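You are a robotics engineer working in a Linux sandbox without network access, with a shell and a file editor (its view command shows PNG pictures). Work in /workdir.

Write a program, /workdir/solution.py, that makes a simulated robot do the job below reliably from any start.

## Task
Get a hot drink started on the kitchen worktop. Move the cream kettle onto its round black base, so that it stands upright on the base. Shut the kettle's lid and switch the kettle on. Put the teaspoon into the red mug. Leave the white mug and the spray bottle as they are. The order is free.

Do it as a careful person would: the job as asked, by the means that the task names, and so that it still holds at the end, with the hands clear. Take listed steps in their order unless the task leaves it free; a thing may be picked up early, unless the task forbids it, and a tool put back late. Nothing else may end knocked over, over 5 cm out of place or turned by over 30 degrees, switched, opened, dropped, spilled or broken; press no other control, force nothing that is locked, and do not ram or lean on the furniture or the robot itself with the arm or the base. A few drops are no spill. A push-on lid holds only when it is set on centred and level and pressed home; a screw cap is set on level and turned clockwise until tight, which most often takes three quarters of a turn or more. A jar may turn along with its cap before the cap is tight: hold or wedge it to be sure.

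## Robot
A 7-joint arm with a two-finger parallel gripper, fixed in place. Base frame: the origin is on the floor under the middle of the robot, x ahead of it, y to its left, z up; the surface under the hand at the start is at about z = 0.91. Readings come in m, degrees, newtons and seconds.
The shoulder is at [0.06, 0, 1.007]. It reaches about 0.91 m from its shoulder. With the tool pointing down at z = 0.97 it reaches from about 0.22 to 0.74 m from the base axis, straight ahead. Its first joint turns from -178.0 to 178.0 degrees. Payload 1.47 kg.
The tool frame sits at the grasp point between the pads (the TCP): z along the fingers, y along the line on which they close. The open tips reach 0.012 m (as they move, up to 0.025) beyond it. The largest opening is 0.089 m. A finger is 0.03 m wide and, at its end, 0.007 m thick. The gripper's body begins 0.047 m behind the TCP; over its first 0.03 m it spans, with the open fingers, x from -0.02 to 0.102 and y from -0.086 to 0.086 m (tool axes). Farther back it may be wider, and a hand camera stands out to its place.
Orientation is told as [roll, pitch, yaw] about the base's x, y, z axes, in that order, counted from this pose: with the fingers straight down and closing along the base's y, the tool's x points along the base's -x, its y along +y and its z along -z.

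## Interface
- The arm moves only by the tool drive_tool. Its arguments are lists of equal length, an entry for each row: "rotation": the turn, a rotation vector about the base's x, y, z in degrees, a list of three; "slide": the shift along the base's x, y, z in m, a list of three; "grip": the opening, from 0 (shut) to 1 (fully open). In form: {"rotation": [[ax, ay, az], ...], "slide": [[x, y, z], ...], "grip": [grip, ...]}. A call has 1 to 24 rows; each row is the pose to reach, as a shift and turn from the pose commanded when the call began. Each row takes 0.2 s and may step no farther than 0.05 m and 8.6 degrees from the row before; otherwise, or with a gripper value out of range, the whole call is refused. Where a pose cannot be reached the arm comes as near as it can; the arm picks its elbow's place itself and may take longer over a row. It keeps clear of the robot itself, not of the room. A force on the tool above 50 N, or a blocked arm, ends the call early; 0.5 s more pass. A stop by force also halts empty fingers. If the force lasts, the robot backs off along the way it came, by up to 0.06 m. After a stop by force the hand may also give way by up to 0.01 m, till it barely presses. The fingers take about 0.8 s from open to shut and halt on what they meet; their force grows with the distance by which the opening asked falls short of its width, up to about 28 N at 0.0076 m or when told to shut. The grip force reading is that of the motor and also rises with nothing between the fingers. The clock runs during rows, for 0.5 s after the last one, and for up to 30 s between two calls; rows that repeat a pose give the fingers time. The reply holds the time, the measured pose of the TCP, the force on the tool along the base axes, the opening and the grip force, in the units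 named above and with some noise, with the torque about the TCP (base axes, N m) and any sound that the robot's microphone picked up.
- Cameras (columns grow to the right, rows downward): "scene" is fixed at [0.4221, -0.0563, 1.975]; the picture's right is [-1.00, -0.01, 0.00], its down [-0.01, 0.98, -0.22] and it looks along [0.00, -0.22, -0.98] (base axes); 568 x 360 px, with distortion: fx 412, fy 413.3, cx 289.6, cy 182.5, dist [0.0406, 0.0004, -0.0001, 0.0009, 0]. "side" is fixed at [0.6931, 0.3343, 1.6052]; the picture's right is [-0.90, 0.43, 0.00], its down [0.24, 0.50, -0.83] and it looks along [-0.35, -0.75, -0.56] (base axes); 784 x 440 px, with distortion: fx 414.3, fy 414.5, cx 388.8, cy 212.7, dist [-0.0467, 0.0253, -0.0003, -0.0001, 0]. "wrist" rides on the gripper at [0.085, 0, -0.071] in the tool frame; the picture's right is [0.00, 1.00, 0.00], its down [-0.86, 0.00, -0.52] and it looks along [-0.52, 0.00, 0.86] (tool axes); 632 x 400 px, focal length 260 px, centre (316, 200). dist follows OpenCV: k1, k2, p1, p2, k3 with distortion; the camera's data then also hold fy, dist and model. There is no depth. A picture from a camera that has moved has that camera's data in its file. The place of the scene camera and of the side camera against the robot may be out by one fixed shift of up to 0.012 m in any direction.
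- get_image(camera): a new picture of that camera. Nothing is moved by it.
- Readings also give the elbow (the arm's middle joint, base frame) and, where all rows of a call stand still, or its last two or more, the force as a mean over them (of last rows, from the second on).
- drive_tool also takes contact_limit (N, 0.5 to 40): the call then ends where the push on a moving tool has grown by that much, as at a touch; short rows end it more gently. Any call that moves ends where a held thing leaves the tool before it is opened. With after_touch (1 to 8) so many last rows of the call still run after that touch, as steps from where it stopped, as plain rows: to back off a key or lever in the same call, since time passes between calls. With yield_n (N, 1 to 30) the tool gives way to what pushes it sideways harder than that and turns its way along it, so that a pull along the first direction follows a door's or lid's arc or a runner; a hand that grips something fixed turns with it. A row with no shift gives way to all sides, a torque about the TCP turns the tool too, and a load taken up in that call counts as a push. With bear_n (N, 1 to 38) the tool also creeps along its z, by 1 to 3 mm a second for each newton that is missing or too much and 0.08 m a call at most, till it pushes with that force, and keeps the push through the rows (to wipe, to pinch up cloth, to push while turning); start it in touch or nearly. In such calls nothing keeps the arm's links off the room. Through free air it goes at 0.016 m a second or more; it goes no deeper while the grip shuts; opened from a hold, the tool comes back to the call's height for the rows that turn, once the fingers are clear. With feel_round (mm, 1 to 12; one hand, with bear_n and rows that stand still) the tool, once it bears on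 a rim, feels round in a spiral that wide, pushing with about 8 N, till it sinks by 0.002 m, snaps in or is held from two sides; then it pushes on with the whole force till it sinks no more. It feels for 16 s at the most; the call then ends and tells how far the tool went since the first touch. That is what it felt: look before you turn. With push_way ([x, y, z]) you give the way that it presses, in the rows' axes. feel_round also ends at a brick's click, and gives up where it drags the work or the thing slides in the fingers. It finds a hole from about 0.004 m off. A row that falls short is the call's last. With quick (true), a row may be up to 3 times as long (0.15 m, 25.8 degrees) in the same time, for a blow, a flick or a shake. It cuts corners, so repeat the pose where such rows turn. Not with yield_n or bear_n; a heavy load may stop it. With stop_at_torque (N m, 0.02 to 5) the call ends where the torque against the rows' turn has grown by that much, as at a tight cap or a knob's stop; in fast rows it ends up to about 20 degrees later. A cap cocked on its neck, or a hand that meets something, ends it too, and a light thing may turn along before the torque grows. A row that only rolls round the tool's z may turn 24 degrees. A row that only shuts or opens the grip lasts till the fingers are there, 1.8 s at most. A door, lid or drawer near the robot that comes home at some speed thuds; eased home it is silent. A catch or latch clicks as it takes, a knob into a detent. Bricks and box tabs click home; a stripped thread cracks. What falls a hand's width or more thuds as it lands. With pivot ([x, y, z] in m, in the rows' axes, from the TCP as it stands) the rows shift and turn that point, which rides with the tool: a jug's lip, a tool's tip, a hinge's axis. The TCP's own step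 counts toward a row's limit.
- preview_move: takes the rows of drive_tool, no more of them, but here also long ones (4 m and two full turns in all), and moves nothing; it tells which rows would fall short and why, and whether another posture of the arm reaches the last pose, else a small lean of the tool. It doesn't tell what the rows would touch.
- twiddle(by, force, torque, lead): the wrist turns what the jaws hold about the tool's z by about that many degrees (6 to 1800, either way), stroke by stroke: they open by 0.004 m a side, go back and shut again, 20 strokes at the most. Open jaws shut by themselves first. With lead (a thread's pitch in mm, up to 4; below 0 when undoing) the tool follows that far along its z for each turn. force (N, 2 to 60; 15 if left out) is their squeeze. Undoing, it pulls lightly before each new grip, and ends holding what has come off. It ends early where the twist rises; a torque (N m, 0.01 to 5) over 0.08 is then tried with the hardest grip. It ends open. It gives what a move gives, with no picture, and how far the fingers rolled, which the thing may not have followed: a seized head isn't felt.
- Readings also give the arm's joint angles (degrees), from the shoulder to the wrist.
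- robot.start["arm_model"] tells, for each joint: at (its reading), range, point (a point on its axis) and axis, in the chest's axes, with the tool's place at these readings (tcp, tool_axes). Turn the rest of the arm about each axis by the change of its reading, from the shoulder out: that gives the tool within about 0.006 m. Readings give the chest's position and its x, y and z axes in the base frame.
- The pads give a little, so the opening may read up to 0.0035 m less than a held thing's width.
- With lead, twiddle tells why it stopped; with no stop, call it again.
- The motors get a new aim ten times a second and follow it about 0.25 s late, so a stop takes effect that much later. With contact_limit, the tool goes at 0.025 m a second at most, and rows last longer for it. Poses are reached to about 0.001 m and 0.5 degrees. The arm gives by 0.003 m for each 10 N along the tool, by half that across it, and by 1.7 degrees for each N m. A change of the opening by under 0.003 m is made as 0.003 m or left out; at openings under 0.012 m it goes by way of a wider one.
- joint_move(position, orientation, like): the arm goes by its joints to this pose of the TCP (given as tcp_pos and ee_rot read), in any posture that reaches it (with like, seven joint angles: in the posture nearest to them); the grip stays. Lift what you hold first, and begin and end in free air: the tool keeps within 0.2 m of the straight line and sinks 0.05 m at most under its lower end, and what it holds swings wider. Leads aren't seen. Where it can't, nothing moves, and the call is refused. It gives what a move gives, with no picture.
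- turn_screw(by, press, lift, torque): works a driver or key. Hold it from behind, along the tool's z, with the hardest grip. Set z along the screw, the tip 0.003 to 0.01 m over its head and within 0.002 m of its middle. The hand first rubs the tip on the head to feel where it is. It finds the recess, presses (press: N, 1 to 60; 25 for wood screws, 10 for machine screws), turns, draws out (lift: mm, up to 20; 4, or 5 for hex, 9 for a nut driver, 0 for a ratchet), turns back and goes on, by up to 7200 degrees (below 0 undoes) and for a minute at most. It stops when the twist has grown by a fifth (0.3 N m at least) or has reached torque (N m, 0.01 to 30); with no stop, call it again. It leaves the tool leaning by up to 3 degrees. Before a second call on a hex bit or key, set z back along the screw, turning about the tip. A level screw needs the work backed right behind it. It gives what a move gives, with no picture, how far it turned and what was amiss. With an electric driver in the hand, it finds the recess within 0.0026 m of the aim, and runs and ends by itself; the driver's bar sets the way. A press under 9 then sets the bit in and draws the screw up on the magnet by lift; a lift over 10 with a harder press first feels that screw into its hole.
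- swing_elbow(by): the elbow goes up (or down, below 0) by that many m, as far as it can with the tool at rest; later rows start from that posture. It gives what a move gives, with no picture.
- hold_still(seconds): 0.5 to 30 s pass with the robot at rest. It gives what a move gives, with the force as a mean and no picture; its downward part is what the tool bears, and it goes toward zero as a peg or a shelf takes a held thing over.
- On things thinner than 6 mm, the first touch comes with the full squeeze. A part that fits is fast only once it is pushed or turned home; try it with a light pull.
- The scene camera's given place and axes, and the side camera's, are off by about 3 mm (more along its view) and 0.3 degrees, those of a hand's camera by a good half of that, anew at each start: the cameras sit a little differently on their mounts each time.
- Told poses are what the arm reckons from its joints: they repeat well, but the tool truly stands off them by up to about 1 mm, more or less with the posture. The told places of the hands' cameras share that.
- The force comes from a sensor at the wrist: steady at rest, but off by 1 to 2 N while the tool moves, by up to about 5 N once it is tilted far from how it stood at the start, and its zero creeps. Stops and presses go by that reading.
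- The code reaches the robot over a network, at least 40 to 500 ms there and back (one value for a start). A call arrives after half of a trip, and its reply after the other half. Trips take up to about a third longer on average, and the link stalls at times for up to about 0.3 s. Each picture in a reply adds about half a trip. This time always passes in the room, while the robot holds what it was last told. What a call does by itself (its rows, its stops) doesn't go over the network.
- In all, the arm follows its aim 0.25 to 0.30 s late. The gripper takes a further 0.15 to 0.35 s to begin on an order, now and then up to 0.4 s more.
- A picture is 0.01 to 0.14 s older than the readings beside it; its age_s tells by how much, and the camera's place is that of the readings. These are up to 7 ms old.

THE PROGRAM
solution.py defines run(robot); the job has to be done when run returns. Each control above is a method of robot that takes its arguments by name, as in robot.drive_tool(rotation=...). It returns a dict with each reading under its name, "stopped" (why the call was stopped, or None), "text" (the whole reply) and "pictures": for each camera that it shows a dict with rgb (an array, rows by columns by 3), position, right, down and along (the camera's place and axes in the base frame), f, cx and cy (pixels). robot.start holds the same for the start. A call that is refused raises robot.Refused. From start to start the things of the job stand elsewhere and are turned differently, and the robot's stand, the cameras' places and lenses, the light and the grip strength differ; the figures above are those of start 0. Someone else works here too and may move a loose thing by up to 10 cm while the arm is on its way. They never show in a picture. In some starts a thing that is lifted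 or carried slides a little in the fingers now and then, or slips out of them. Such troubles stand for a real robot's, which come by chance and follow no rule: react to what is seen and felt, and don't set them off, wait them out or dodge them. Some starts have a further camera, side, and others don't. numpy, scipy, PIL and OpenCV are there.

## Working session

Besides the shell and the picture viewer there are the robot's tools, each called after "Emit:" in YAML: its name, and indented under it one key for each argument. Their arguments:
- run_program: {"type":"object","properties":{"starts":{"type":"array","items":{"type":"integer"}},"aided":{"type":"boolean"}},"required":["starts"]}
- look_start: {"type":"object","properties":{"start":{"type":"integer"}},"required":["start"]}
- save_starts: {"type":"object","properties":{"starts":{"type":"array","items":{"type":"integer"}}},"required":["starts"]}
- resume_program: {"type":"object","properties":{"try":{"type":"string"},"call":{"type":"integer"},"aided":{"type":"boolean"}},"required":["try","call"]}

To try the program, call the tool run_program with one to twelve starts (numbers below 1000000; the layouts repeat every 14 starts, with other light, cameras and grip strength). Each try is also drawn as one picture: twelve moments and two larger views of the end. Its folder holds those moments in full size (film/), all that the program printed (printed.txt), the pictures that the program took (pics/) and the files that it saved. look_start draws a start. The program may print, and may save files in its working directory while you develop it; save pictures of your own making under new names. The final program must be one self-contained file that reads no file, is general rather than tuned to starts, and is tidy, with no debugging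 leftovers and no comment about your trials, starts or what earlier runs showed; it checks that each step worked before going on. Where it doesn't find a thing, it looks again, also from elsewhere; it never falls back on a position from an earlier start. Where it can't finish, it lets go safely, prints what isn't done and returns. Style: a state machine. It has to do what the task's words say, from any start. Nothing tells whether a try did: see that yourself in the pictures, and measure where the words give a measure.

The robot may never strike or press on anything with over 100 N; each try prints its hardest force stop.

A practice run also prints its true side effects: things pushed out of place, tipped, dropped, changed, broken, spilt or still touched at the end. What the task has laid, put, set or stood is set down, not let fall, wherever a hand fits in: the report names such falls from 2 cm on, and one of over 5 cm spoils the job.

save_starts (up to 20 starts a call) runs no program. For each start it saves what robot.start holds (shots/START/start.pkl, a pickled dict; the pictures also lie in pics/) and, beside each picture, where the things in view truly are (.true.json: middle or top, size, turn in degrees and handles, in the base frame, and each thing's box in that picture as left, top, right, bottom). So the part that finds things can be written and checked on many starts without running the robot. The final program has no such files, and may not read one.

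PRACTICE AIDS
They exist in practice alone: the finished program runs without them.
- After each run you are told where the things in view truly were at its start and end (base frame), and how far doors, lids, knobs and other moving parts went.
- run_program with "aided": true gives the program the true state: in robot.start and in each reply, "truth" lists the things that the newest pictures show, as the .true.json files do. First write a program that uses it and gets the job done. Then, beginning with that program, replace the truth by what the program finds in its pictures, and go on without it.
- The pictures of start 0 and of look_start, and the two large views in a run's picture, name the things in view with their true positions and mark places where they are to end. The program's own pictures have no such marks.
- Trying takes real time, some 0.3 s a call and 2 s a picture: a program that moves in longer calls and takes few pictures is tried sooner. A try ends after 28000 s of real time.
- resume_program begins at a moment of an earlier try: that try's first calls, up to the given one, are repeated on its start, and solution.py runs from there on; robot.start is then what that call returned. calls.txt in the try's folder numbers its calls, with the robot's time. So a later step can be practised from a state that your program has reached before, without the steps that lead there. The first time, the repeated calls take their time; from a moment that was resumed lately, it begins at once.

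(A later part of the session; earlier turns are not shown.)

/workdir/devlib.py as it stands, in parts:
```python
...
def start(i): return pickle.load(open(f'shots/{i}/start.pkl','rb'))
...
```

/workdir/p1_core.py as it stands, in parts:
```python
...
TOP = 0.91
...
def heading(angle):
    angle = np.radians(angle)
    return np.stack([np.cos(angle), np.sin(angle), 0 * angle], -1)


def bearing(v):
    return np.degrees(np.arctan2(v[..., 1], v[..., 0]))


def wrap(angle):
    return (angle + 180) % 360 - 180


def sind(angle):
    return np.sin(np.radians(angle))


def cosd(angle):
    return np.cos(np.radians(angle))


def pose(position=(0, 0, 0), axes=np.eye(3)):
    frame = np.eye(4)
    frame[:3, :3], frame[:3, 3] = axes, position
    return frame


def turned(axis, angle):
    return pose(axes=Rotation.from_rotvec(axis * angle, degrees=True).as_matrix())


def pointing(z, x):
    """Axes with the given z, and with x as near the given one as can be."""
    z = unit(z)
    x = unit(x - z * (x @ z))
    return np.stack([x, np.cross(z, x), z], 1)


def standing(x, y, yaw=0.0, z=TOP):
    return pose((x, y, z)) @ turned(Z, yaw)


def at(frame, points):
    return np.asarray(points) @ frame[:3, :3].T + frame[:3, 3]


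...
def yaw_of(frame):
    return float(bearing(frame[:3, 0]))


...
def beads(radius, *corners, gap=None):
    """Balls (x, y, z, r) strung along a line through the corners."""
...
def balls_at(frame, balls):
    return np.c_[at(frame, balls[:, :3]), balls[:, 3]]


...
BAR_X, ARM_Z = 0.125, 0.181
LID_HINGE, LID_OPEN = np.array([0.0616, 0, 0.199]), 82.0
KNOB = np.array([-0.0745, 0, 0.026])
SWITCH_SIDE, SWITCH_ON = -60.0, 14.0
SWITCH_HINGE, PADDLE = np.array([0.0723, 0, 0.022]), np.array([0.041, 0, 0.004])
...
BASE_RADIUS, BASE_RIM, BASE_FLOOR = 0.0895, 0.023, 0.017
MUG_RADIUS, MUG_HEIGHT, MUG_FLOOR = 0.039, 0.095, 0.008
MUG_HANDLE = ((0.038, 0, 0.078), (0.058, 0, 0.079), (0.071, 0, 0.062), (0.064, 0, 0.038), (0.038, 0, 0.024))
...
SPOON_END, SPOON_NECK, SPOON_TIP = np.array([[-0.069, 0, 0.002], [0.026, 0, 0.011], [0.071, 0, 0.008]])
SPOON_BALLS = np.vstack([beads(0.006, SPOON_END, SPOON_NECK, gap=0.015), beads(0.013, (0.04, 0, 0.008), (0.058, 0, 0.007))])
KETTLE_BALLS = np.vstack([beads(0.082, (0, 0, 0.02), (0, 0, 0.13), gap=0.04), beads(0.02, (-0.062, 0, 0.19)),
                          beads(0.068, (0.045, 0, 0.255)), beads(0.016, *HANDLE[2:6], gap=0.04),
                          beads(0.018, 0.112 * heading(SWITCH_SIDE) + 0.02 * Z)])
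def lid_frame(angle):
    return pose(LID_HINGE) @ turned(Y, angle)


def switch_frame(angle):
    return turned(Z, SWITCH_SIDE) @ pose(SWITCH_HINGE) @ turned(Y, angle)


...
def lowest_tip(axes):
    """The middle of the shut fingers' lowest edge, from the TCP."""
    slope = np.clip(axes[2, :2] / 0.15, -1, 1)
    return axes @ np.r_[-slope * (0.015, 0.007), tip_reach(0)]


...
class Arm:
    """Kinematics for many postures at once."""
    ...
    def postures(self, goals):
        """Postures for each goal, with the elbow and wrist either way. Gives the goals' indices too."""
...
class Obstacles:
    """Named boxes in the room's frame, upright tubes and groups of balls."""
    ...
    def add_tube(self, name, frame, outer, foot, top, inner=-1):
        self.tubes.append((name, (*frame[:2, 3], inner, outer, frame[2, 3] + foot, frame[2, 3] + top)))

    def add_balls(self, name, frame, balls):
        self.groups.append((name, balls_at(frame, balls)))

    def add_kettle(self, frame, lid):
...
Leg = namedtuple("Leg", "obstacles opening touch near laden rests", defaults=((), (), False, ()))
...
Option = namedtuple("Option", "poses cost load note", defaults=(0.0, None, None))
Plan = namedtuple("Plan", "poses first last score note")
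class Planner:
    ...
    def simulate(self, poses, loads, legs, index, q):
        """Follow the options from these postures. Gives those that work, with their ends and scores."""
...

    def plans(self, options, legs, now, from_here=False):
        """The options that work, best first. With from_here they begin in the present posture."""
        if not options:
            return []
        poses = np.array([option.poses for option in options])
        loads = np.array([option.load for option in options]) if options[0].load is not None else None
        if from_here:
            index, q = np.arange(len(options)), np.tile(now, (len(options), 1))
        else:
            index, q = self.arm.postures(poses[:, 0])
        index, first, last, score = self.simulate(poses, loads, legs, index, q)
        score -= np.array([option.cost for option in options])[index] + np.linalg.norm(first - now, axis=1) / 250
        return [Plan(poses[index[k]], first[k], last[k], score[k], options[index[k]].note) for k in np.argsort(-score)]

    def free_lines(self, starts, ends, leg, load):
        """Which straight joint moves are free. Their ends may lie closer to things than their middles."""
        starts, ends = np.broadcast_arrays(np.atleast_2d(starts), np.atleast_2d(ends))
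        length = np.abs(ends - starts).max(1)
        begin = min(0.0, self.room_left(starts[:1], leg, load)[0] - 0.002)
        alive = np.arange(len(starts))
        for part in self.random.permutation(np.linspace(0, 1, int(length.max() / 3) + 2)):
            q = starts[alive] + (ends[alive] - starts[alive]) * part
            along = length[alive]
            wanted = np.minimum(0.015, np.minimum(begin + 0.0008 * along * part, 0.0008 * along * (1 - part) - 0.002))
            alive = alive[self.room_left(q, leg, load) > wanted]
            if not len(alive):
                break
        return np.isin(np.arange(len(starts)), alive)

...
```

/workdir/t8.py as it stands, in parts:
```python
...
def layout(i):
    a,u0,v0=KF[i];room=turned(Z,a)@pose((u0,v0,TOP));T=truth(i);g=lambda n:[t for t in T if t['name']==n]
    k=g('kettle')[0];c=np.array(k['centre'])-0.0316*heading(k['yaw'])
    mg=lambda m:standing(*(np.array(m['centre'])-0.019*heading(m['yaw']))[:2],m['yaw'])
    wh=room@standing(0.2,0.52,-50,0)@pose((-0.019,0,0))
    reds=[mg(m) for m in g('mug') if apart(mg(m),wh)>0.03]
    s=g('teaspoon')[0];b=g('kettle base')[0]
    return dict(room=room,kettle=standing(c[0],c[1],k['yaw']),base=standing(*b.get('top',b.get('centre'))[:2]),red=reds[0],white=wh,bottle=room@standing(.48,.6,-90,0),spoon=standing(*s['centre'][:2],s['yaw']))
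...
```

View /workdir/v/a.png

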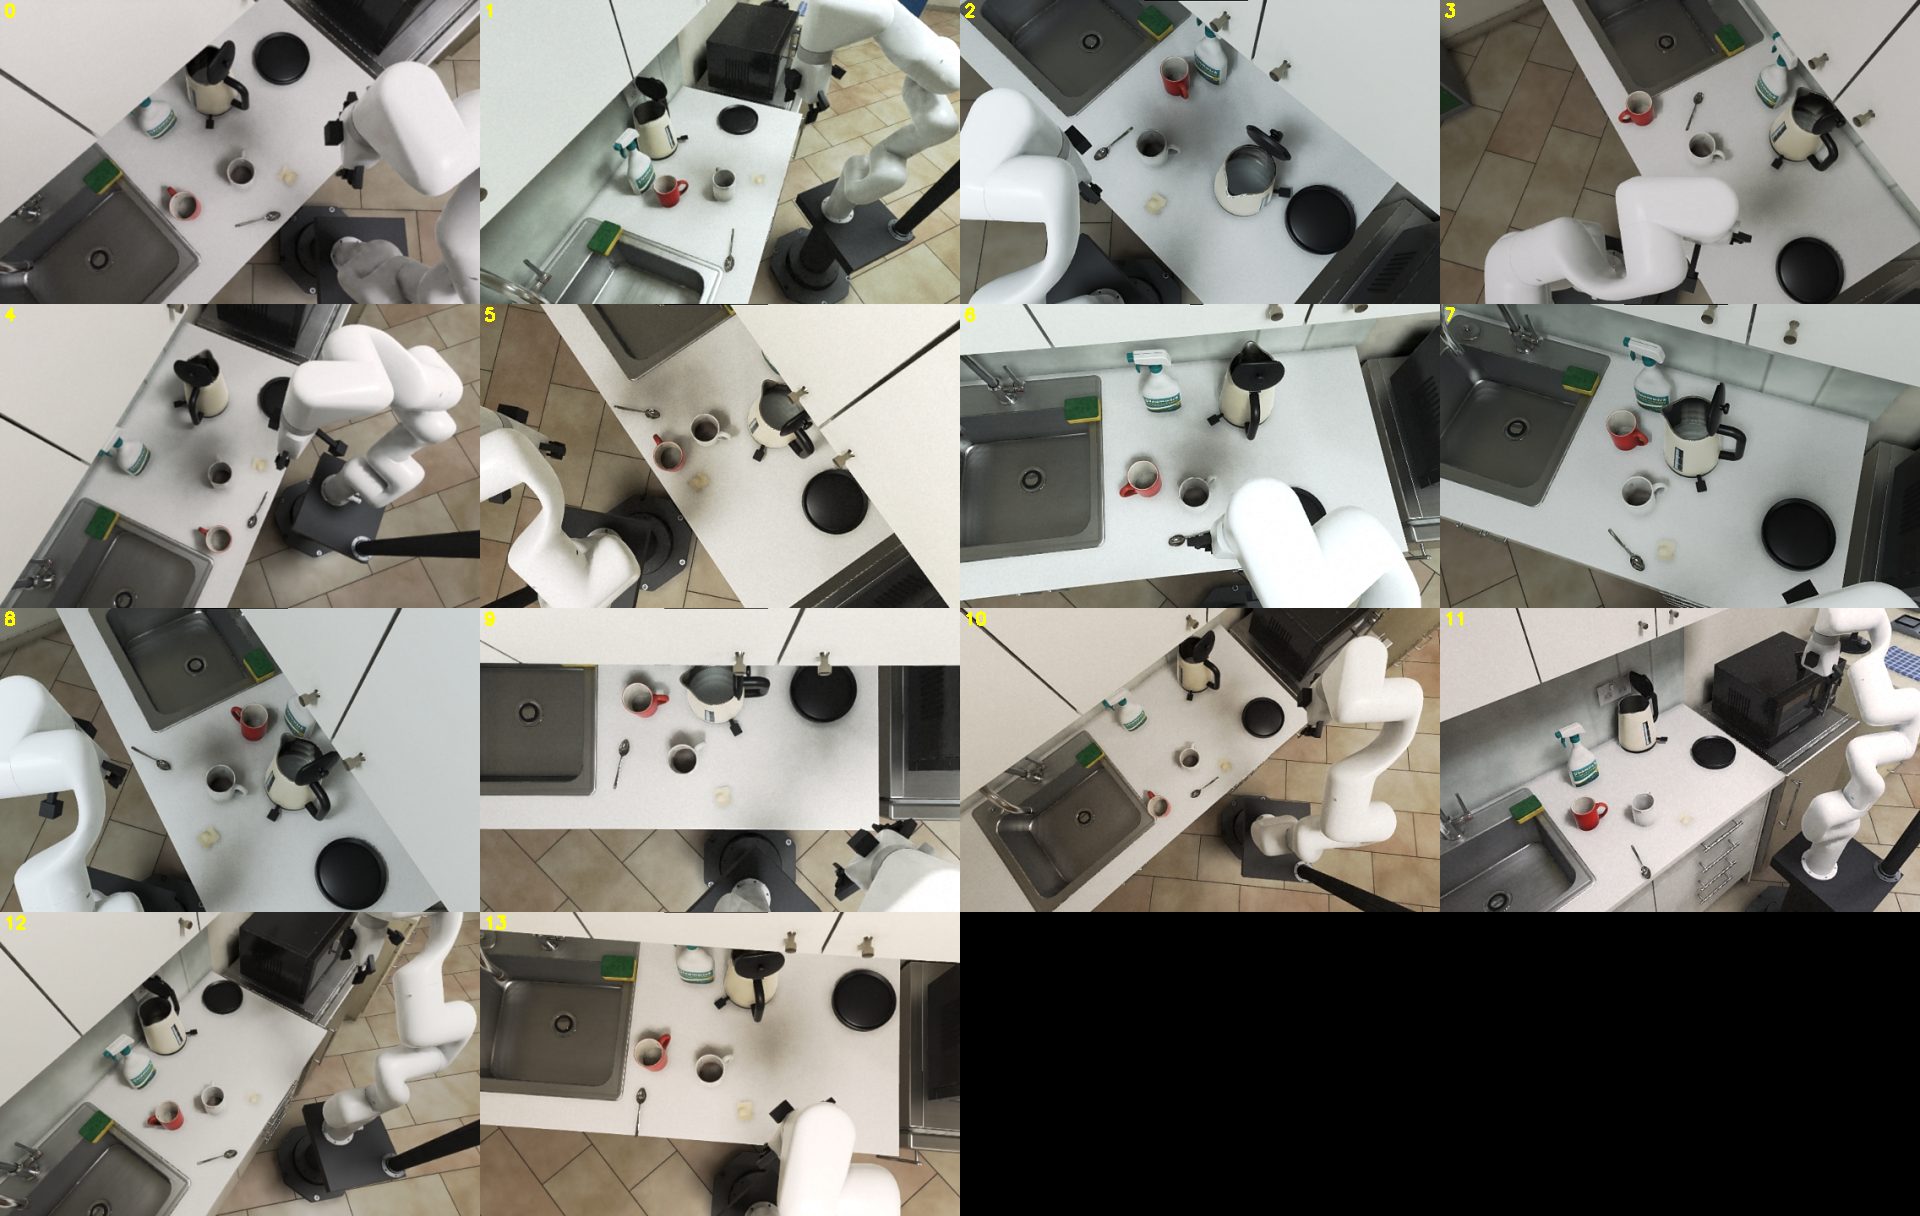

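View /workdir/v/b.png

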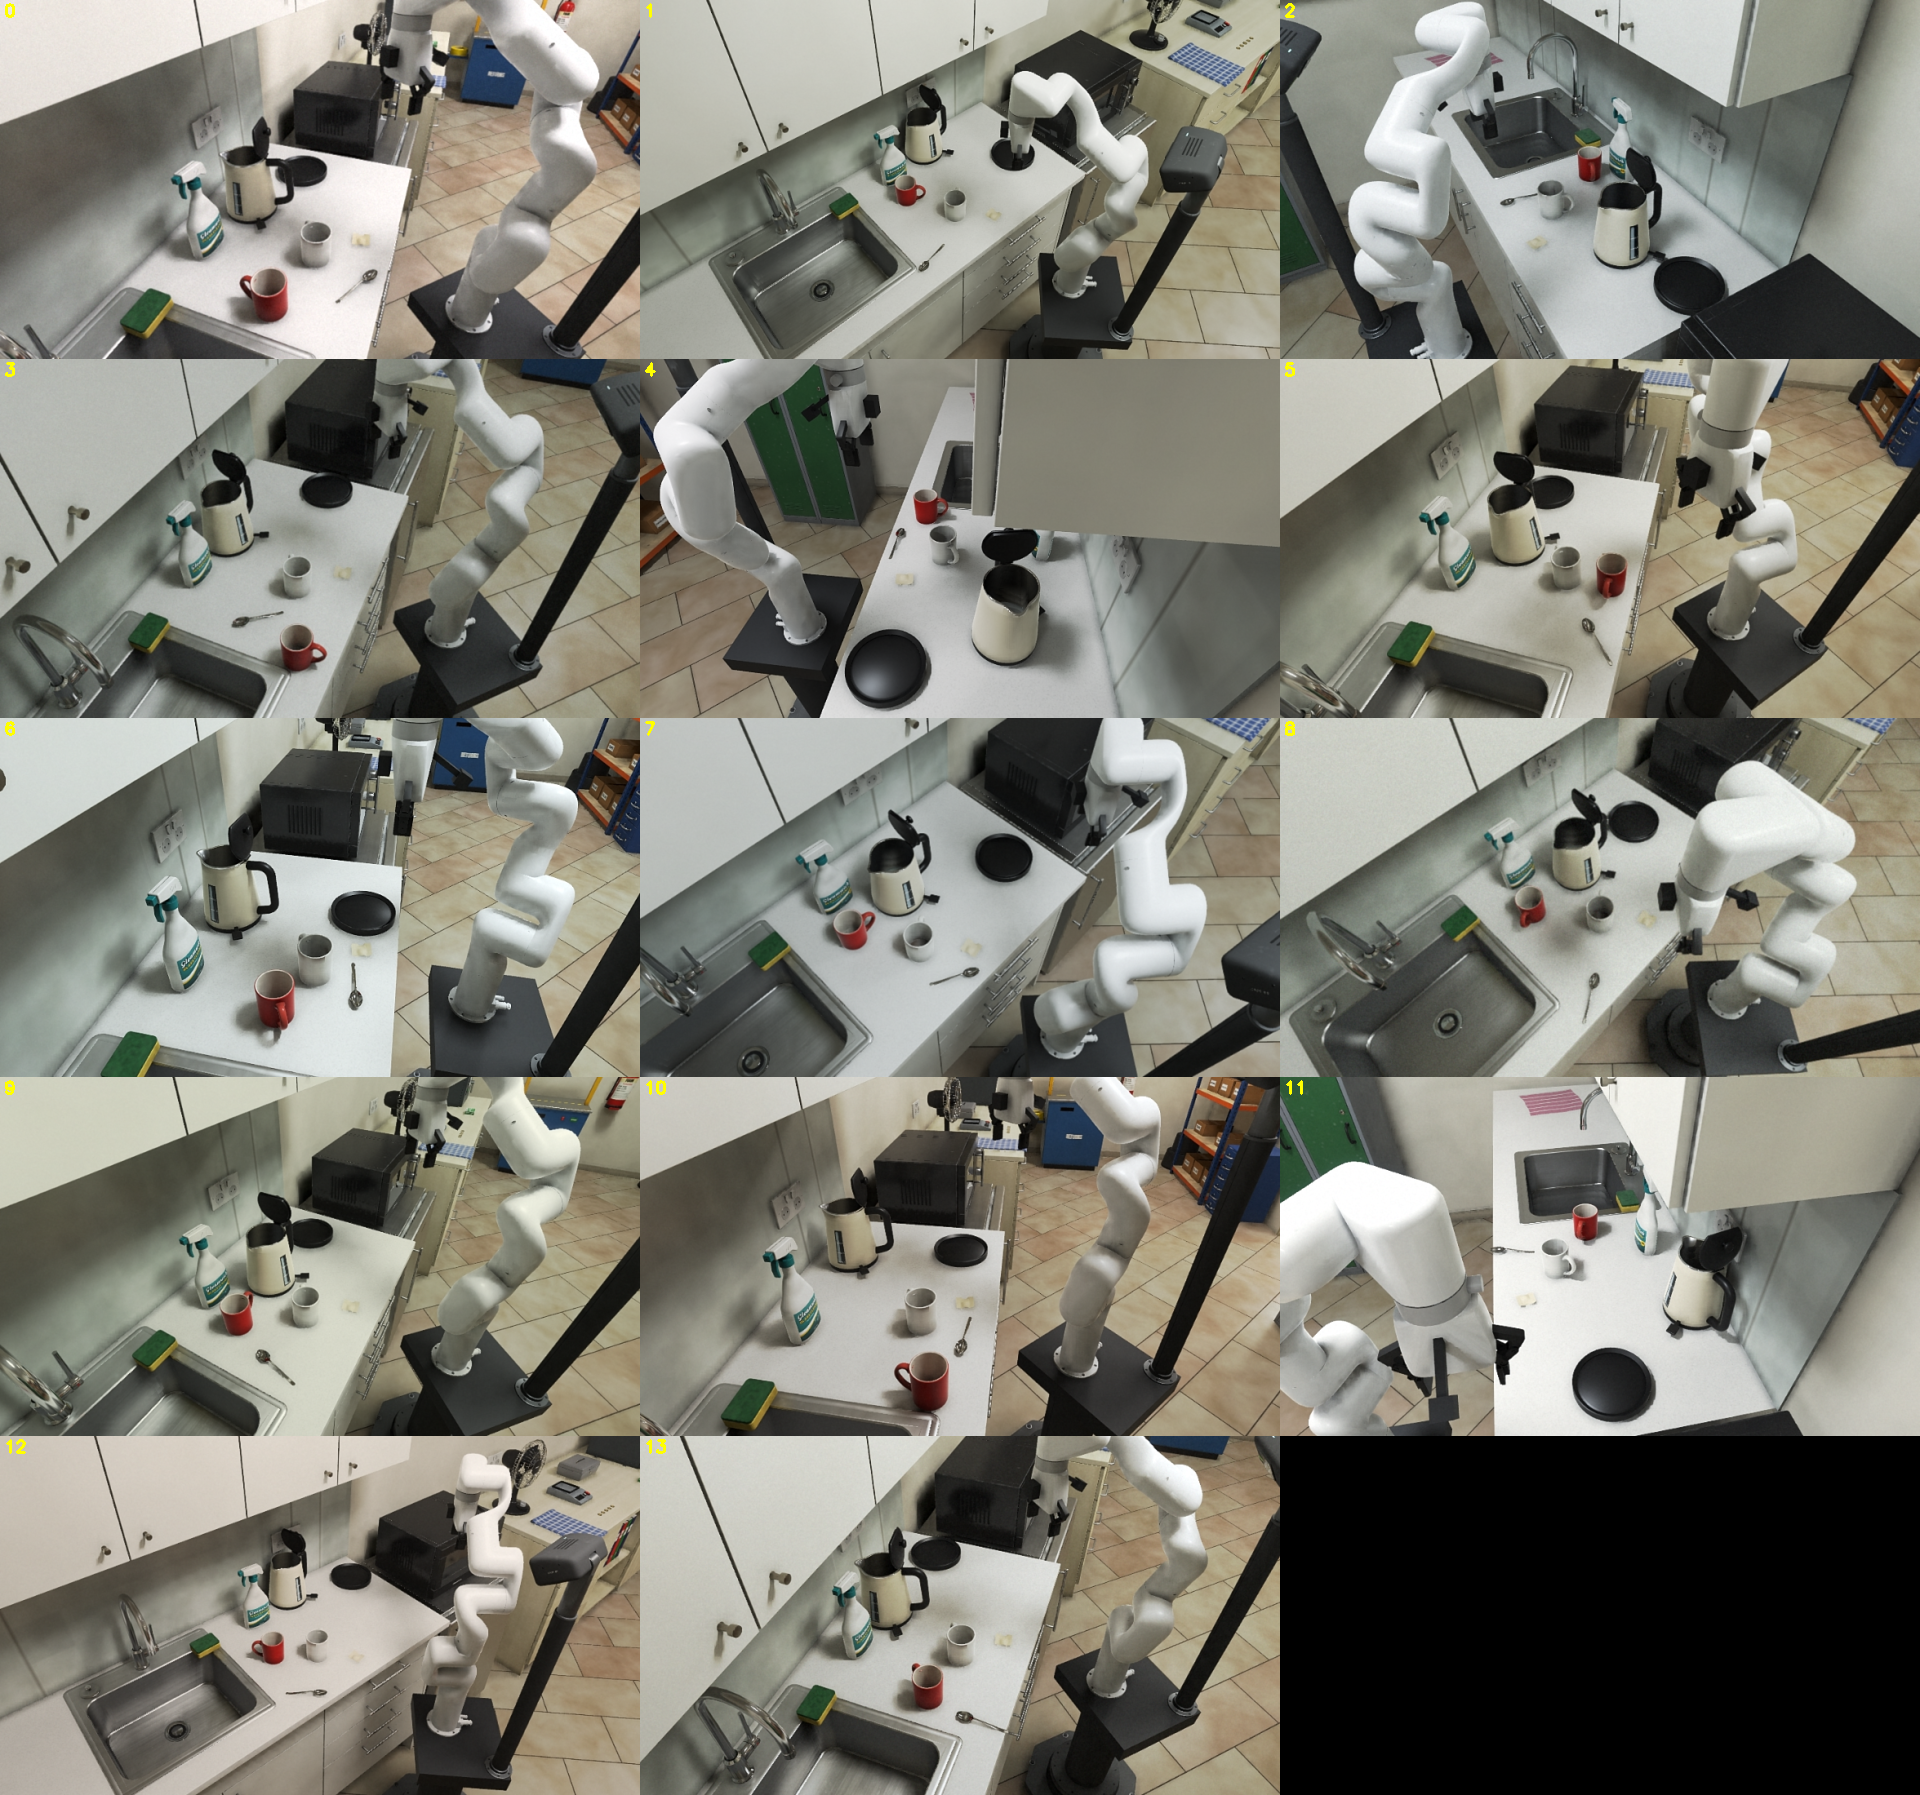

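View /workdir/v/c.png

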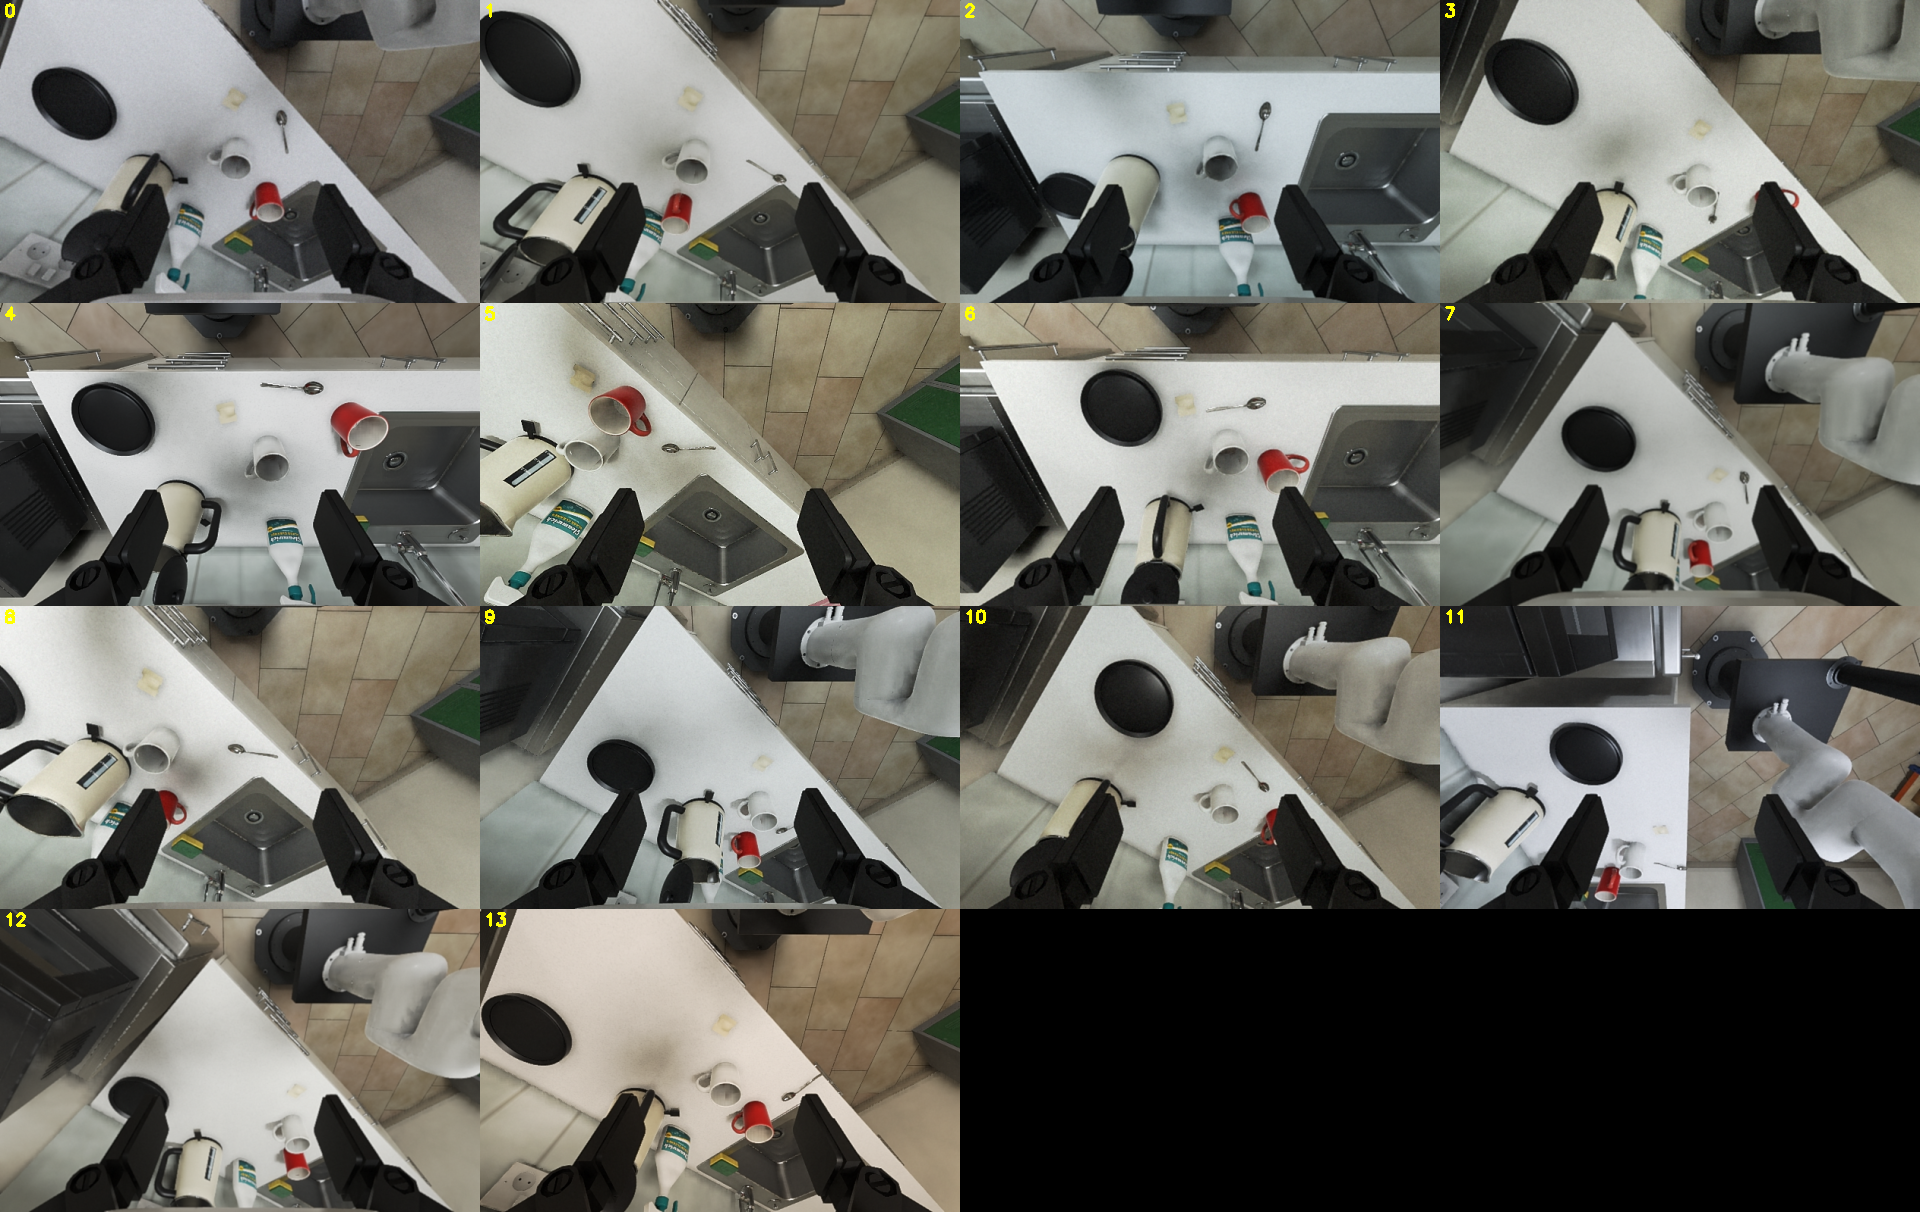

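```bash
cd /workdir && python3 - <<'E'
s=open('p1_core.py').read()
old=s[s.index("    def plans(self"):s.index("    def free_lines")]
new='''    def plans(self, options, legs, now, starts=None):
        """The options that work, best first. They begin in any posture, or in the given ones."""
        if not options:
            return []
        poses = np.array([option.poses for option in options])
        loads = np.array([option.load for option in options]) if options[0].load is not None else None
        if starts is None:
            index, q = self.arm.postures(poses[:, 0])
        else:
            index, q = np.arange(len(options)), np.broadcast_to(starts, (len(options), 7))
        index, first, last, score = self.simulate(poses, loads, legs, index, q)
        score -= np.array([option.cost for option in options])[index] + np.linalg.norm(first - now, axis=1) / 250
        return [Plan(poses[index[k]], first[k], last[k], score[k], options[index[k]].note) for k in np.argsort(-score)]

'''
s=s.replace(old,new)
open('p1_core.py','w').write(s)
E
cat > p2_moves.py <<'E'


# ---------------------------------------------------------------- the kitchen and the moves in it

class Kitchen:
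    """What is believed about the room and the things in it."""

    def __init__(self):
        self.room = None
        self.places = {}
        self.lid, self.switch = LID_OPEN, 0.0

    def obstacles(self, without=(), **changes):
        places = {**self.places, **changes}
        lid = places.pop("lid", self.lid)
        things = Obstacles(self.room)
        for name, frame in places.items():
            if name in without:
                continue
            if name == "kettle":
                things.add_kettle(frame, lid)
            elif name == "base":
                things.add_tube(name, frame, BASE_RADIUS, 0, BASE_RIM)
            elif name == "spoon":
                things.add_balls(name, frame, SPOON_BALLS)
            elif name == "bottle":
                things.add_tube(name, frame, 0.05, 0, 0.19)
                things.add_tube(name, frame, 0.065, 0.19, 0.275)
            else:
                things.add_tube(name, frame, MUG_RADIUS + 0.001, 0, MUG_HEIGHT, inner=MUG_RADIUS - 0.005)
                things.add_balls(name, frame, beads(0.009, *MUG_HANDLE[1:4], gap=0.03))
        return things


def shifted(frame, shift):
    return pose(shift) @ frame


def backed(frame, distance):
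    return frame @ pose(-distance * Z)


def leaning(tilts, sides, rolls):
    """Tool axes that lean from straight down, with the hand to the given sides."""
    for tilt, side, roll in itertools.product(tilts, sides, rolls):
        z = -heading(side) * sind(tilt) - Z * cosd(tilt)
        yield tilt, pointing(z, -heading(side) * cosd(tilt) + Z * sind(tilt)) @ turned(Z, roll)[:3, :3]


BAR_OPENING, BAR_WIDTH, LIFT = 0.056, 0.027, 0.04


def kettle_picks(kitchen):
    """Take the handle's bar from the side, with one finger through the loop, and lift."""
    kettle, options = kitchen.places["kettle"], []
    for side, pitch, skew, roll in itertools.product((-1, 1), (10, 20, 30, 40), (0, -12, 12, 24), (0, 180)):
        _, axes = next(leaning([90 - pitch], [side * (90 - skew)], [roll]))
        grip = pose((BAR_X, 0, ARM_Z - 0.033 / cosd(pitch)), axes)
        hold = kettle @ grip
        cost = abs(skew) / 15 + abs(pitch - 20) / 30 + roll / 360
        options.append(Option([backed(hold, 0.08), backed(hold, 0.05), hold, shifted(hold, LIFT * Z)], cost,
                              balls_at(np.linalg.inv(grip), KETTLE_BALLS), grip))
    things = kitchen.obstacles()
    return options, [Leg(things, BAR_OPENING), Leg(things, BAR_OPENING, near=("kettle", "handle", "lid")),
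                     Leg(things, BAR_OPENING, near=("kettle", "handle", "lid")), carrying_kettle(kitchen)]


def carrying_kettle(kitchen):
    return Leg(kitchen.obstacles(["kettle"]), BAR_WIDTH, laden=True, rests=("top", "base"))


def kettle_carries(kitchen, tool, grip, goal, turns, bows):
    """Carry the lifted kettle over the goal, turning it on the way, set it down and draw back."""
    kettle, options = tool @ np.linalg.inv(grip), []
    way = goal[:3, 3] + (LIFT - BASE_FLOOR) * Z - kettle[:3, 3]
    for turn, (bow, early) in itertools.product(turns, bows):
        poses = [tool]
        for part, turned_part in ((1 / 3, early), (2 / 3, 1 / 3 + early), (1, 1)):
            place = kettle[:3, 3] + way * part - (part < 1) * bow * kitchen.room[:3, 0]
            poses.append(standing(*place[:2], yaw_of(kettle) + turn * turned_part, TOP + LIFT) @ grip)
        end = standing(*goal[:2, 3], yaw_of(kettle) + turn, goal[2, 3])
        poses += [end @ grip, backed(end @ grip, 0.07)]
        options.append(Option(poses, abs(turn) / 120 + 4 * abs(bow) + abs(early - 1 / 3),
                              balls_at(np.linalg.inv(grip), KETTLE_BALLS), end))
    laden = carrying_kettle(kitchen)
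    return options, [laden] * 5 + [Leg(laden.obstacles, BAR_OPENING)]


def lid_nudges(kitchen):
    """Push the open lid from behind with the shut fingers till it tips over."""
    kettle, options = kitchen.places["kettle"], []
    for tilt, axes in leaning((20, 45, 70), range(-90, 91, 30), range(0, 360, 90)):
        tip = pose(-0.012 * axes[:, 2], axes)
        poses = [kettle @ shifted(tip, point) for point in ((0.125, 0, 0.325), (0.112, 0, 0.3), (0.025, 0, 0.293))]
        options.append(Option(poses + [backed(shifted(poses[-1], 0.01 * Z), 0.03)], abs(axes[0, 1]) / 4))
    before, after = kitchen.obstacles(), kitchen.obstacles(lid=0.0)
    return options, [Leg(before, 0), Leg(before, 0, near=("lid",)), Leg(after, 0), Leg(after, 0)]


def pressing(kitchen, point, depth, tilts, sides, touch):
    """Press straight down on a point of the kettle with the shut fingers."""
    kettle, options = kitchen.places["kettle"], []
    for tilt, axes in leaning(tilts, sides, range(0, 360, 90)):
        contact = kettle @ pose(point - lowest_tip(axes), axes)
        above = shifted(contact, 0.012 * Z)
        options.append(Option([backed(above, 0.05), above, shifted(contact, -depth * Z)], abs(tilt - tilts[0]) / 30))
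    things = kitchen.obstacles()
    close = Leg(things, 0, touch=(touch,), near=("kettle", "base", "top"))
    return options, [Leg(things, 0), close, close]


def lid_presses(kitchen):
    return pressing(kitchen, at(lid_frame(0), KNOB), 0.001, (15, 30, 45), range(0, 360, 30), "lid")


def switch_presses(kitchen):
    sides = SWITCH_SIDE + np.arange(-90, 91, 22.5)
    return pressing(kitchen, at(switch_frame(0), PADDLE), 0.012, (30, 15, 45, 60), sides, "switch")


SPOON_OPENING = 0.028


def spoon_picks(kitchen):
    """Pinch the spoon's handle with the finger tips on the worktop, and lift."""
    spoon, options = kitchen.places["spoon"], []
    for tilt, axes in leaning((15, 5, 25), [180], (0, 180)):
        for along in (-0.025, -0.012):
            grip = pose(along * X - lowest_tip(axes), axes)
            hold = spoon @ grip
            options.append(Option([shifted(hold, 0.07 * Z), shifted(hold, 0.015 * Z), hold, shifted(hold, 0.05 * Z)],
                                  abs(tilt - 15) / 20 + 60 * (along + 0.025), balls_at(np.linalg.inv(grip), SPOON_BALLS), grip))
    things = kitchen.obstacles(["spoon"])
    low = Leg(things, SPOON_OPENING, touch=("top",))
    return options, [Leg(things, SPOON_OPENING), low, low, Leg(things, 0.004, touch=("top",), laden=True, rests=("top",))]


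def spoon_drops(kitchen, grip):
    """Lower the spoon into the red mug, bowl first, till it all but stands on the floor."""
    mug, options = kitchen.places["red mug"], []
    for side, lean in itertools.product(range(0, 360, 15), (15, 5, 22)):
        down = -heading(side) * sind(lean) - Z * cosd(lean)
        axes = np.roll(pointing(down, -heading(side)), 1, axis=1) @ turned(X, 90)[:3, :3]
        tip = -heading(side) * 0.04 * sind(lean) + (MUG_FLOOR + 0.003) * Z
        spoon = mug @ pose(tip, axes) @ pose(-SPOON_TIP)
        hold = spoon @ grip
        above = shifted(hold, 0.11 * Z + at(mug, heading(side) * -0.03 * sind(lean)) - mug[:3, 3])
        options.append(Option([above, hold, backed(hold, 0.05)], abs(lean - 15) / 15,
                              balls_at(np.linalg.inv(grip), SPOON_BALLS), spoon))
    things = kitchen.obstacles(["spoon"])
    return options, [Leg(things, 0.004, laden=True), Leg(things, 0.004, near=("red mug",), laden=True, rests=("top", "red mug")),
                     Leg(things, 0.016, near=("red mug",))]
E
cat > build.sh <<'E'
cd /workdir; cat p1_core.py p2_moves.py $(ls p3_vision.py p4_job.py 2>/dev/null) > main.py
E
sh build.sh
cat > t9.py <<'E'
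import sys,time
from devlib import start
from t8 import layout
from main import *
np.set_printoptions(precision=3,suppress=True,linewidth=170)
def kitchen(i):
    L=layout(i);K=Kitchen();K.room=L['room'];K.places={'kettle':L['kettle'],'base':L['base'],'red mug':L['red'],'white mug':L['white'],'bottle':L['bottle'],'spoon':L['spoon']};return K
def gd(g):
    z=g[:3,2];return 'pitch %d from %d cam %+d'%(round(-np.degrees(np.arcsin(z[2]))),round(bearing(-z)),np.sign(g[2,0]))
if __name__=='__main__':
  for i in map(int,sys.argv[1:]):
    s=start(i);P=Planner(Arm(s));q=np.array(s['joint angles']);K=kitchen(i);print('=== layout',i)
    def T(name,ol,**k):
        t=time.time();p=P.plans(*ol,q,**k);print(name,len(ol[0]),'->',len(p),'%.1fs'%(time.time()-t),('%.2f'%p[0].score,p[0].first.round()) if p else '');return p
    T('nudge',lid_nudges(K));K.lid=0;T('press',lid_presses(K))
    picks=T('pick',kettle_picks(K));seen=set()
    for p in picks:
        if gd(p.note) in seen: continue
        seen.add(gd(p.note))
        if len(seen)>3: break
        c=T('  carry '+gd(p.note)+' %.2f'%p.score,kettle_carries(K,p.poses[-1],p.note,shifted(K.places['base'],BASE_FLOOR*Z),range(-150,151,30),[(0,1/3),(.08,1/3)]),starts=p.last)
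        if c: end=c[0].note;print('     turn',round(wrap(yaw_of(end)-yaw_of(K.places['kettle']))))
        if c: break
    if picks and c: K.places['kettle']=end;T('switch',switch_presses(K))
    sp=T('spoon',spoon_picks(K))
    if sp: T('drop '+gd(sp[0].note),spoon_drops(K,sp[0].note))
E
(OMP_NUM_THREADS=1 python3 t9.py 0 1 2 3 4 5 6 > v/o1.txt 2>&1 & OMP_NUM_THREADS=1 python3 t9.py 7 8 9 10 11 12 13 > v/o2.txt 2>&1; wait); cat v/o1.txt v/o2.txt | sed 's/array//'
```

```text
=== layout 0
nudge 84 -> 126 0.3s ('2.45', ([-62., -19.,   7., 121.,  70.,  25., 105.]))
press 144 -> 38 0.1s ('0.89', ([-53.,   6.,   1.,  90.,  21.,  43.,  60.]))
pick 64 -> 208 0.3s ('1.78', ([-20.,   5.,  -0., 113., -72.,  81., 117.]))
  carry pitch 20 from -78 cam +1 1.78 22 -> 4 0.1s ('2.56', ([-25.,   6.,  -5., 111., -76.,  72., 113.]))
     turn 0
switch 144 -> 474 0.5s ('2.58', ([-58.,  -5.,  -1., 121., -25.,  41., 139.]))
spoon 12 -> 72 0.1s ('2.64', ([-73., -24.,  51., 123.,   9.,  85., 137.]))
drop pitch 75 from 180 cam +1 72 -> 0 0.2s 
=== layout 1
nudge 84 -> 36 0.1s ('2.38', ([-76.,  26.,  34.,  80.,   6.,   9.,  68.]))
press 144 -> 0 0.1s 
pick 64 -> 0 0.2s 
spoon 12 -> 104 0.1s ('2.19', ([-35.,   1.,  35., 110.,   4.,  66., 120.]))
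drop pitch 85 from 180 cam -1 72 -> 0 0.2s 
=== layout 2
nudge 84 -> 15 0.1s ('1.56', ([ 38.,  52., -61.,  37., -24.,  94., -14.]))
press 144 -> 260 0.3s ('2.26', ([  43.,  -10.,  -30.,   93.,  -33.,   85., -113.]))
pick 64 -> 0 0.1s 
spoon 12 -> 59 0.1s ('0.62', ([   1.,   10.,   36.,   99.,    3.,   85., -143.]))
drop pitch 75 from 180 cam +1 72 -> 0 0.2s 
=== layout 3
nudge 84 -> 58 0.1s ('2.48', ([-51.,   6.,  -0., 103.,   7.,   1.,  83.]))
press 144 -> 28 0.1s ('0.72', ([-37.,   7.,  -0.,  89., -15.,  40., 111.]))
pick 64 -> 177 0.3s ('1.13', ([-53.,   5.,  -0., 132.,  -4., -27.,   3.]))
  carry pitch 20 from -90 cam +1 1.13 22 -> 6 0.1s ('0.94', ([-53.,  16.,   1., 115.,  -4., -21.,   3.]))
     turn -60
switch 144 -> 553 0.6s ('2.61', ([-87., -18.,   2., 132.,  30.,  50., 115.]))
spoon 12 -> 74 0.1s ('1.91', ([-49.,  10.,  36., 102.,  -6.,  65.,  -6.]))
drop pitch 85 from 180 cam +1 72 -> 0 0.2s 
=== layout 4
nudge 84 -> 144 0.2s ('2.60', ([ 66.,  40., -66.,  63., -34.,  92., -96.]))
press 144 -> 81 0.2s ('1.63', ([  63.,  -25.,  -54.,  108.,  -49.,   51., -137.]))
pick 64 -> 140 0.2s ('0.99', ([ -25.,  -27.,   30.,  141.,  127.,   15., -119.]))
  carry pitch 20 from 90 cam +1 0.99 22 -> 0 0.1s 
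  carry pitch 20 from 78 cam +1 0.98 22 -> 8 0.1s ('1.18', ([ 72.,  -7., -53., 138.,  43., -32., -37.]))
     turn -60
switch 144 -> 152 0.2s ('2.52', ([ 11.,  29., -38.,  73.,  -6., 102., -52.]))
spoon 12 -> 72 0.1s ('1.91', ([ 31., -38.,   1., 146.,  15.,  64., -61.]))
drop pitch 75 from 180 cam +1 72 -> 0 0.2s 
=== layout 5
nudge 84 -> 86 0.1s ('2.43', ([  -0.,   18.,  -71.,   81.,   39.,   53., -121.]))
press 144 -> 79 0.1s ('1.55', ([  34.,   13.,  -76.,   90.,  -17.,   51., -136.]))
pick 64 -> 200 0.2s ('1.43', ([  -1.,   -6.,  -59.,  123.,  102.,   23., -118.]))
  carry pitch 20 from -78 cam +1 1.43 22 -> 5 0.1s ('1.97', ([  -3.,   15.,  -61.,  109.,  107.,   34., -107.]))
     turn -30
switch 144 -> 490 0.5s ('2.40', ([   4.,    4.,  -77.,  117.,   11.,   33., -103.]))
spoon 12 -> 100 0.1s ('2.58', ([ 69., -18., -60., 119., -31.,  76., -68.]))
drop pitch 75 from 180 cam -1 72 -> 0 0.2s 
=== layout 6
nudge 84 -> 102 0.2s ('2.39', ([ 51., -23., -33., 118., -84.,  54., -94.]))
press 144 -> 27 0.1s ('0.71', ([ 32.,   3., -36.,  95.,   4.,  37., -93.]))
pick 64 -> 242 0.3s ('1.68', ([  -8.,   27.,  -38.,   88.,   75.,  112., -122.]))
  carry pitch 20 from 78 cam +1 1.68 22 -> 2 0.1s ('2.45', ([   1.,   21.,  -36.,   94.,   76.,  103., -118.]))
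     turn 0
switch 144 -> 358 0.4s ('2.76', ([  49.,  -19.,  -28.,  122.,  -22.,  102., -115.]))
spoon 12 -> 0 0.0s 
=== layout 7
nudge 84 -> 101 0.2s ('2.65', ([-53.,  -4.,   0.,  97.,   8.,  43.,  78.]))
press 144 -> 91 0.2s ('1.63', ([-58.,  -3.,  33.,  96., -37.,  60.,  61.]))
pick 64 -> 175 0.3s ('1.43', ([-72.,   0.,  -5., 133., -71., -44.,  47.]))
  carry pitch 20 from -78 cam +1 1.43 22 -> 4 0.1s ('2.02', ([-70.,   9.,  -0., 119., -71., -37.,  52.]))
     turn -30
switch 144 -> 468 0.5s ('2.70', ([-66.,  -7., -32., 115.,  27.,  76.,  75.]))
spoon 12 -> 60 0.1s ('1.10', ([-73., -25.,  50., 124.,   9.,  84., 135.]))
drop pitch 75 from 180 cam +1 72 -> 0 0.1s 
=== layout 8
nudge 84 -> 101 0.2s ('2.51', ([ 11.,  -9., -59.,  97.,  -6.,  43., -93.]))
press 144 -> 91 0.2s ('1.62', ([  53.,   -8.,  -72.,   94.,  -48.,   65., -114.]))
pick 64 -> 176 0.3s ('1.41', ([   7.,  -26.,  -54.,  130.,  114.,    3., -138.]))
  carry pitch 20 from -78 cam +1 1.41 22 -> 2 0.1s ('1.09', ([  17.,   -5.,  -67.,  119.,  109.,   14., -120.]))
     turn 0
switch 144 -> 359 0.4s ('2.42', ([ -18.,   -9.,  -57.,  122.,    1.,   33., -107.]))
spoon 12 -> 86 0.1s ('2.52', ([ 47.,  -2., -34., 112., -15.,  78., -58.]))
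drop pitch 75 from 180 cam -1 72 -> 0 0.2s 
=== layout 9
nudge 84 -> 102 0.2s ('2.62', ([-47.,  -5.,   0.,  98.,   2.,  42.,  87.]))
press 144 -> 99 0.2s ('1.62', ([-52.,   3.,  35.,  90., -42.,  66.,  67.]))
pick 64 -> 159 0.2s ('1.40', ([-63.,  -4.,  -6., 139., -61., -39.,  41.]))
  carry pitch 20 from -78 cam +1 1.40 22 -> 5 0.1s ('1.99', ([-62.,   6.,  -1., 124., -60., -33.,  45.]))
     turn -30
switch 144 -> 496 0.5s ('2.68', ([-79.,   5.,   0., 105.,  32.,  67.,  89.]))
spoon 12 -> 79 0.1s ('2.59', ([-30.,  10.,  36., 103., -22.,  64.,  73.]))
drop pitch 75 from 180 cam +1 72 -> 0 0.2s 
=== layout 10
nudge 84 -> 80 0.2s ('2.50', ([-84.,  12.,   0.,  83.,  71.,  77.,  89.]))
press 144 -> 10 0.1s ('-0.25', ([-65.,  20.,   0.,  71.,  26.,  51.,  51.]))
pick 64 -> 146 0.2s ('1.74', ([-37.,   7.,  -1., 111., -78.,  69., 114.]))
  carry pitch 20 from -78 cam +1 1.74 22 -> 5 0.1s ('2.03', ([-42.,  11.,  -5., 105., -80.,  61., 109.]))
     turn -60
switch 144 -> 394 0.4s ('2.74', ([-55.,  20.,   0.,  81., -17., 105.,  55.]))
spoon 12 -> 96 0.1s ('0.68', ([-91., -46.,  39., 139.,  42.,  85.,  71.]))
drop pitch 75 from 180 cam -1 72 -> 0 0.2s 
=== layout 11
nudge 84 -> 18 0.1s ('1.87', ([-98.,  43.,  25.,  52., -11.,  18.,  84.]))
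press 144 -> 0 0.1s 
pick 64 -> 0 0.1s 
spoon 12 -> 40 0.1s ('1.57', ([ -54.,   44.,   36.,   53.,  -19.,   90., -104.]))
drop pitch 85 from 180 cam +1 72 -> 0 0.1s 
=== layout 12
nudge 84 -> 19 0.1s ('1.88', ([-69.,  31.,  33.,  71.,  16.,  15.,  55.]))
press 144 -> 0 0.1s 
pick 64 -> 0 0.2s 
spoon 12 -> 45 0.1s ('2.51', ([-23.,  24.,  38.,  82., -12.,  94.,  11.]))
drop pitch 75 from 180 cam -1 72 -> 0 0.2s 
=== layout 13
nudge 84 -> 100 0.2s ('2.46', ([-45., -16.,  11., 123.,  48.,   4., 134.]))
press 144 -> 20 0.1s ('0.14', ([-38.,   9.,   0.,  87.,   6.,  39.,  82.]))
pick 64 -> 215 0.2s ('1.53', ([ -8.,  37.,   1.,  67., -64., 108., 114.]))
  carry pitch 20 from -90 cam +1 1.53 22 -> 6 0.1s ('1.55', ([-14.,  30.,  -0.,  77., -65., 100., 113.]))
     turn 0
switch 144 -> 453 0.4s ('2.61', ([-16.,   7., -38., 109., -21.,  45., 143.]))
spoon 12 -> 106 0.1s ('2.55', ([-20.,  -6.,  32., 119., -11.,  59.,  65.]))
drop pitch 75 from 180 cam +1 72 -> 0 0.2s 
```

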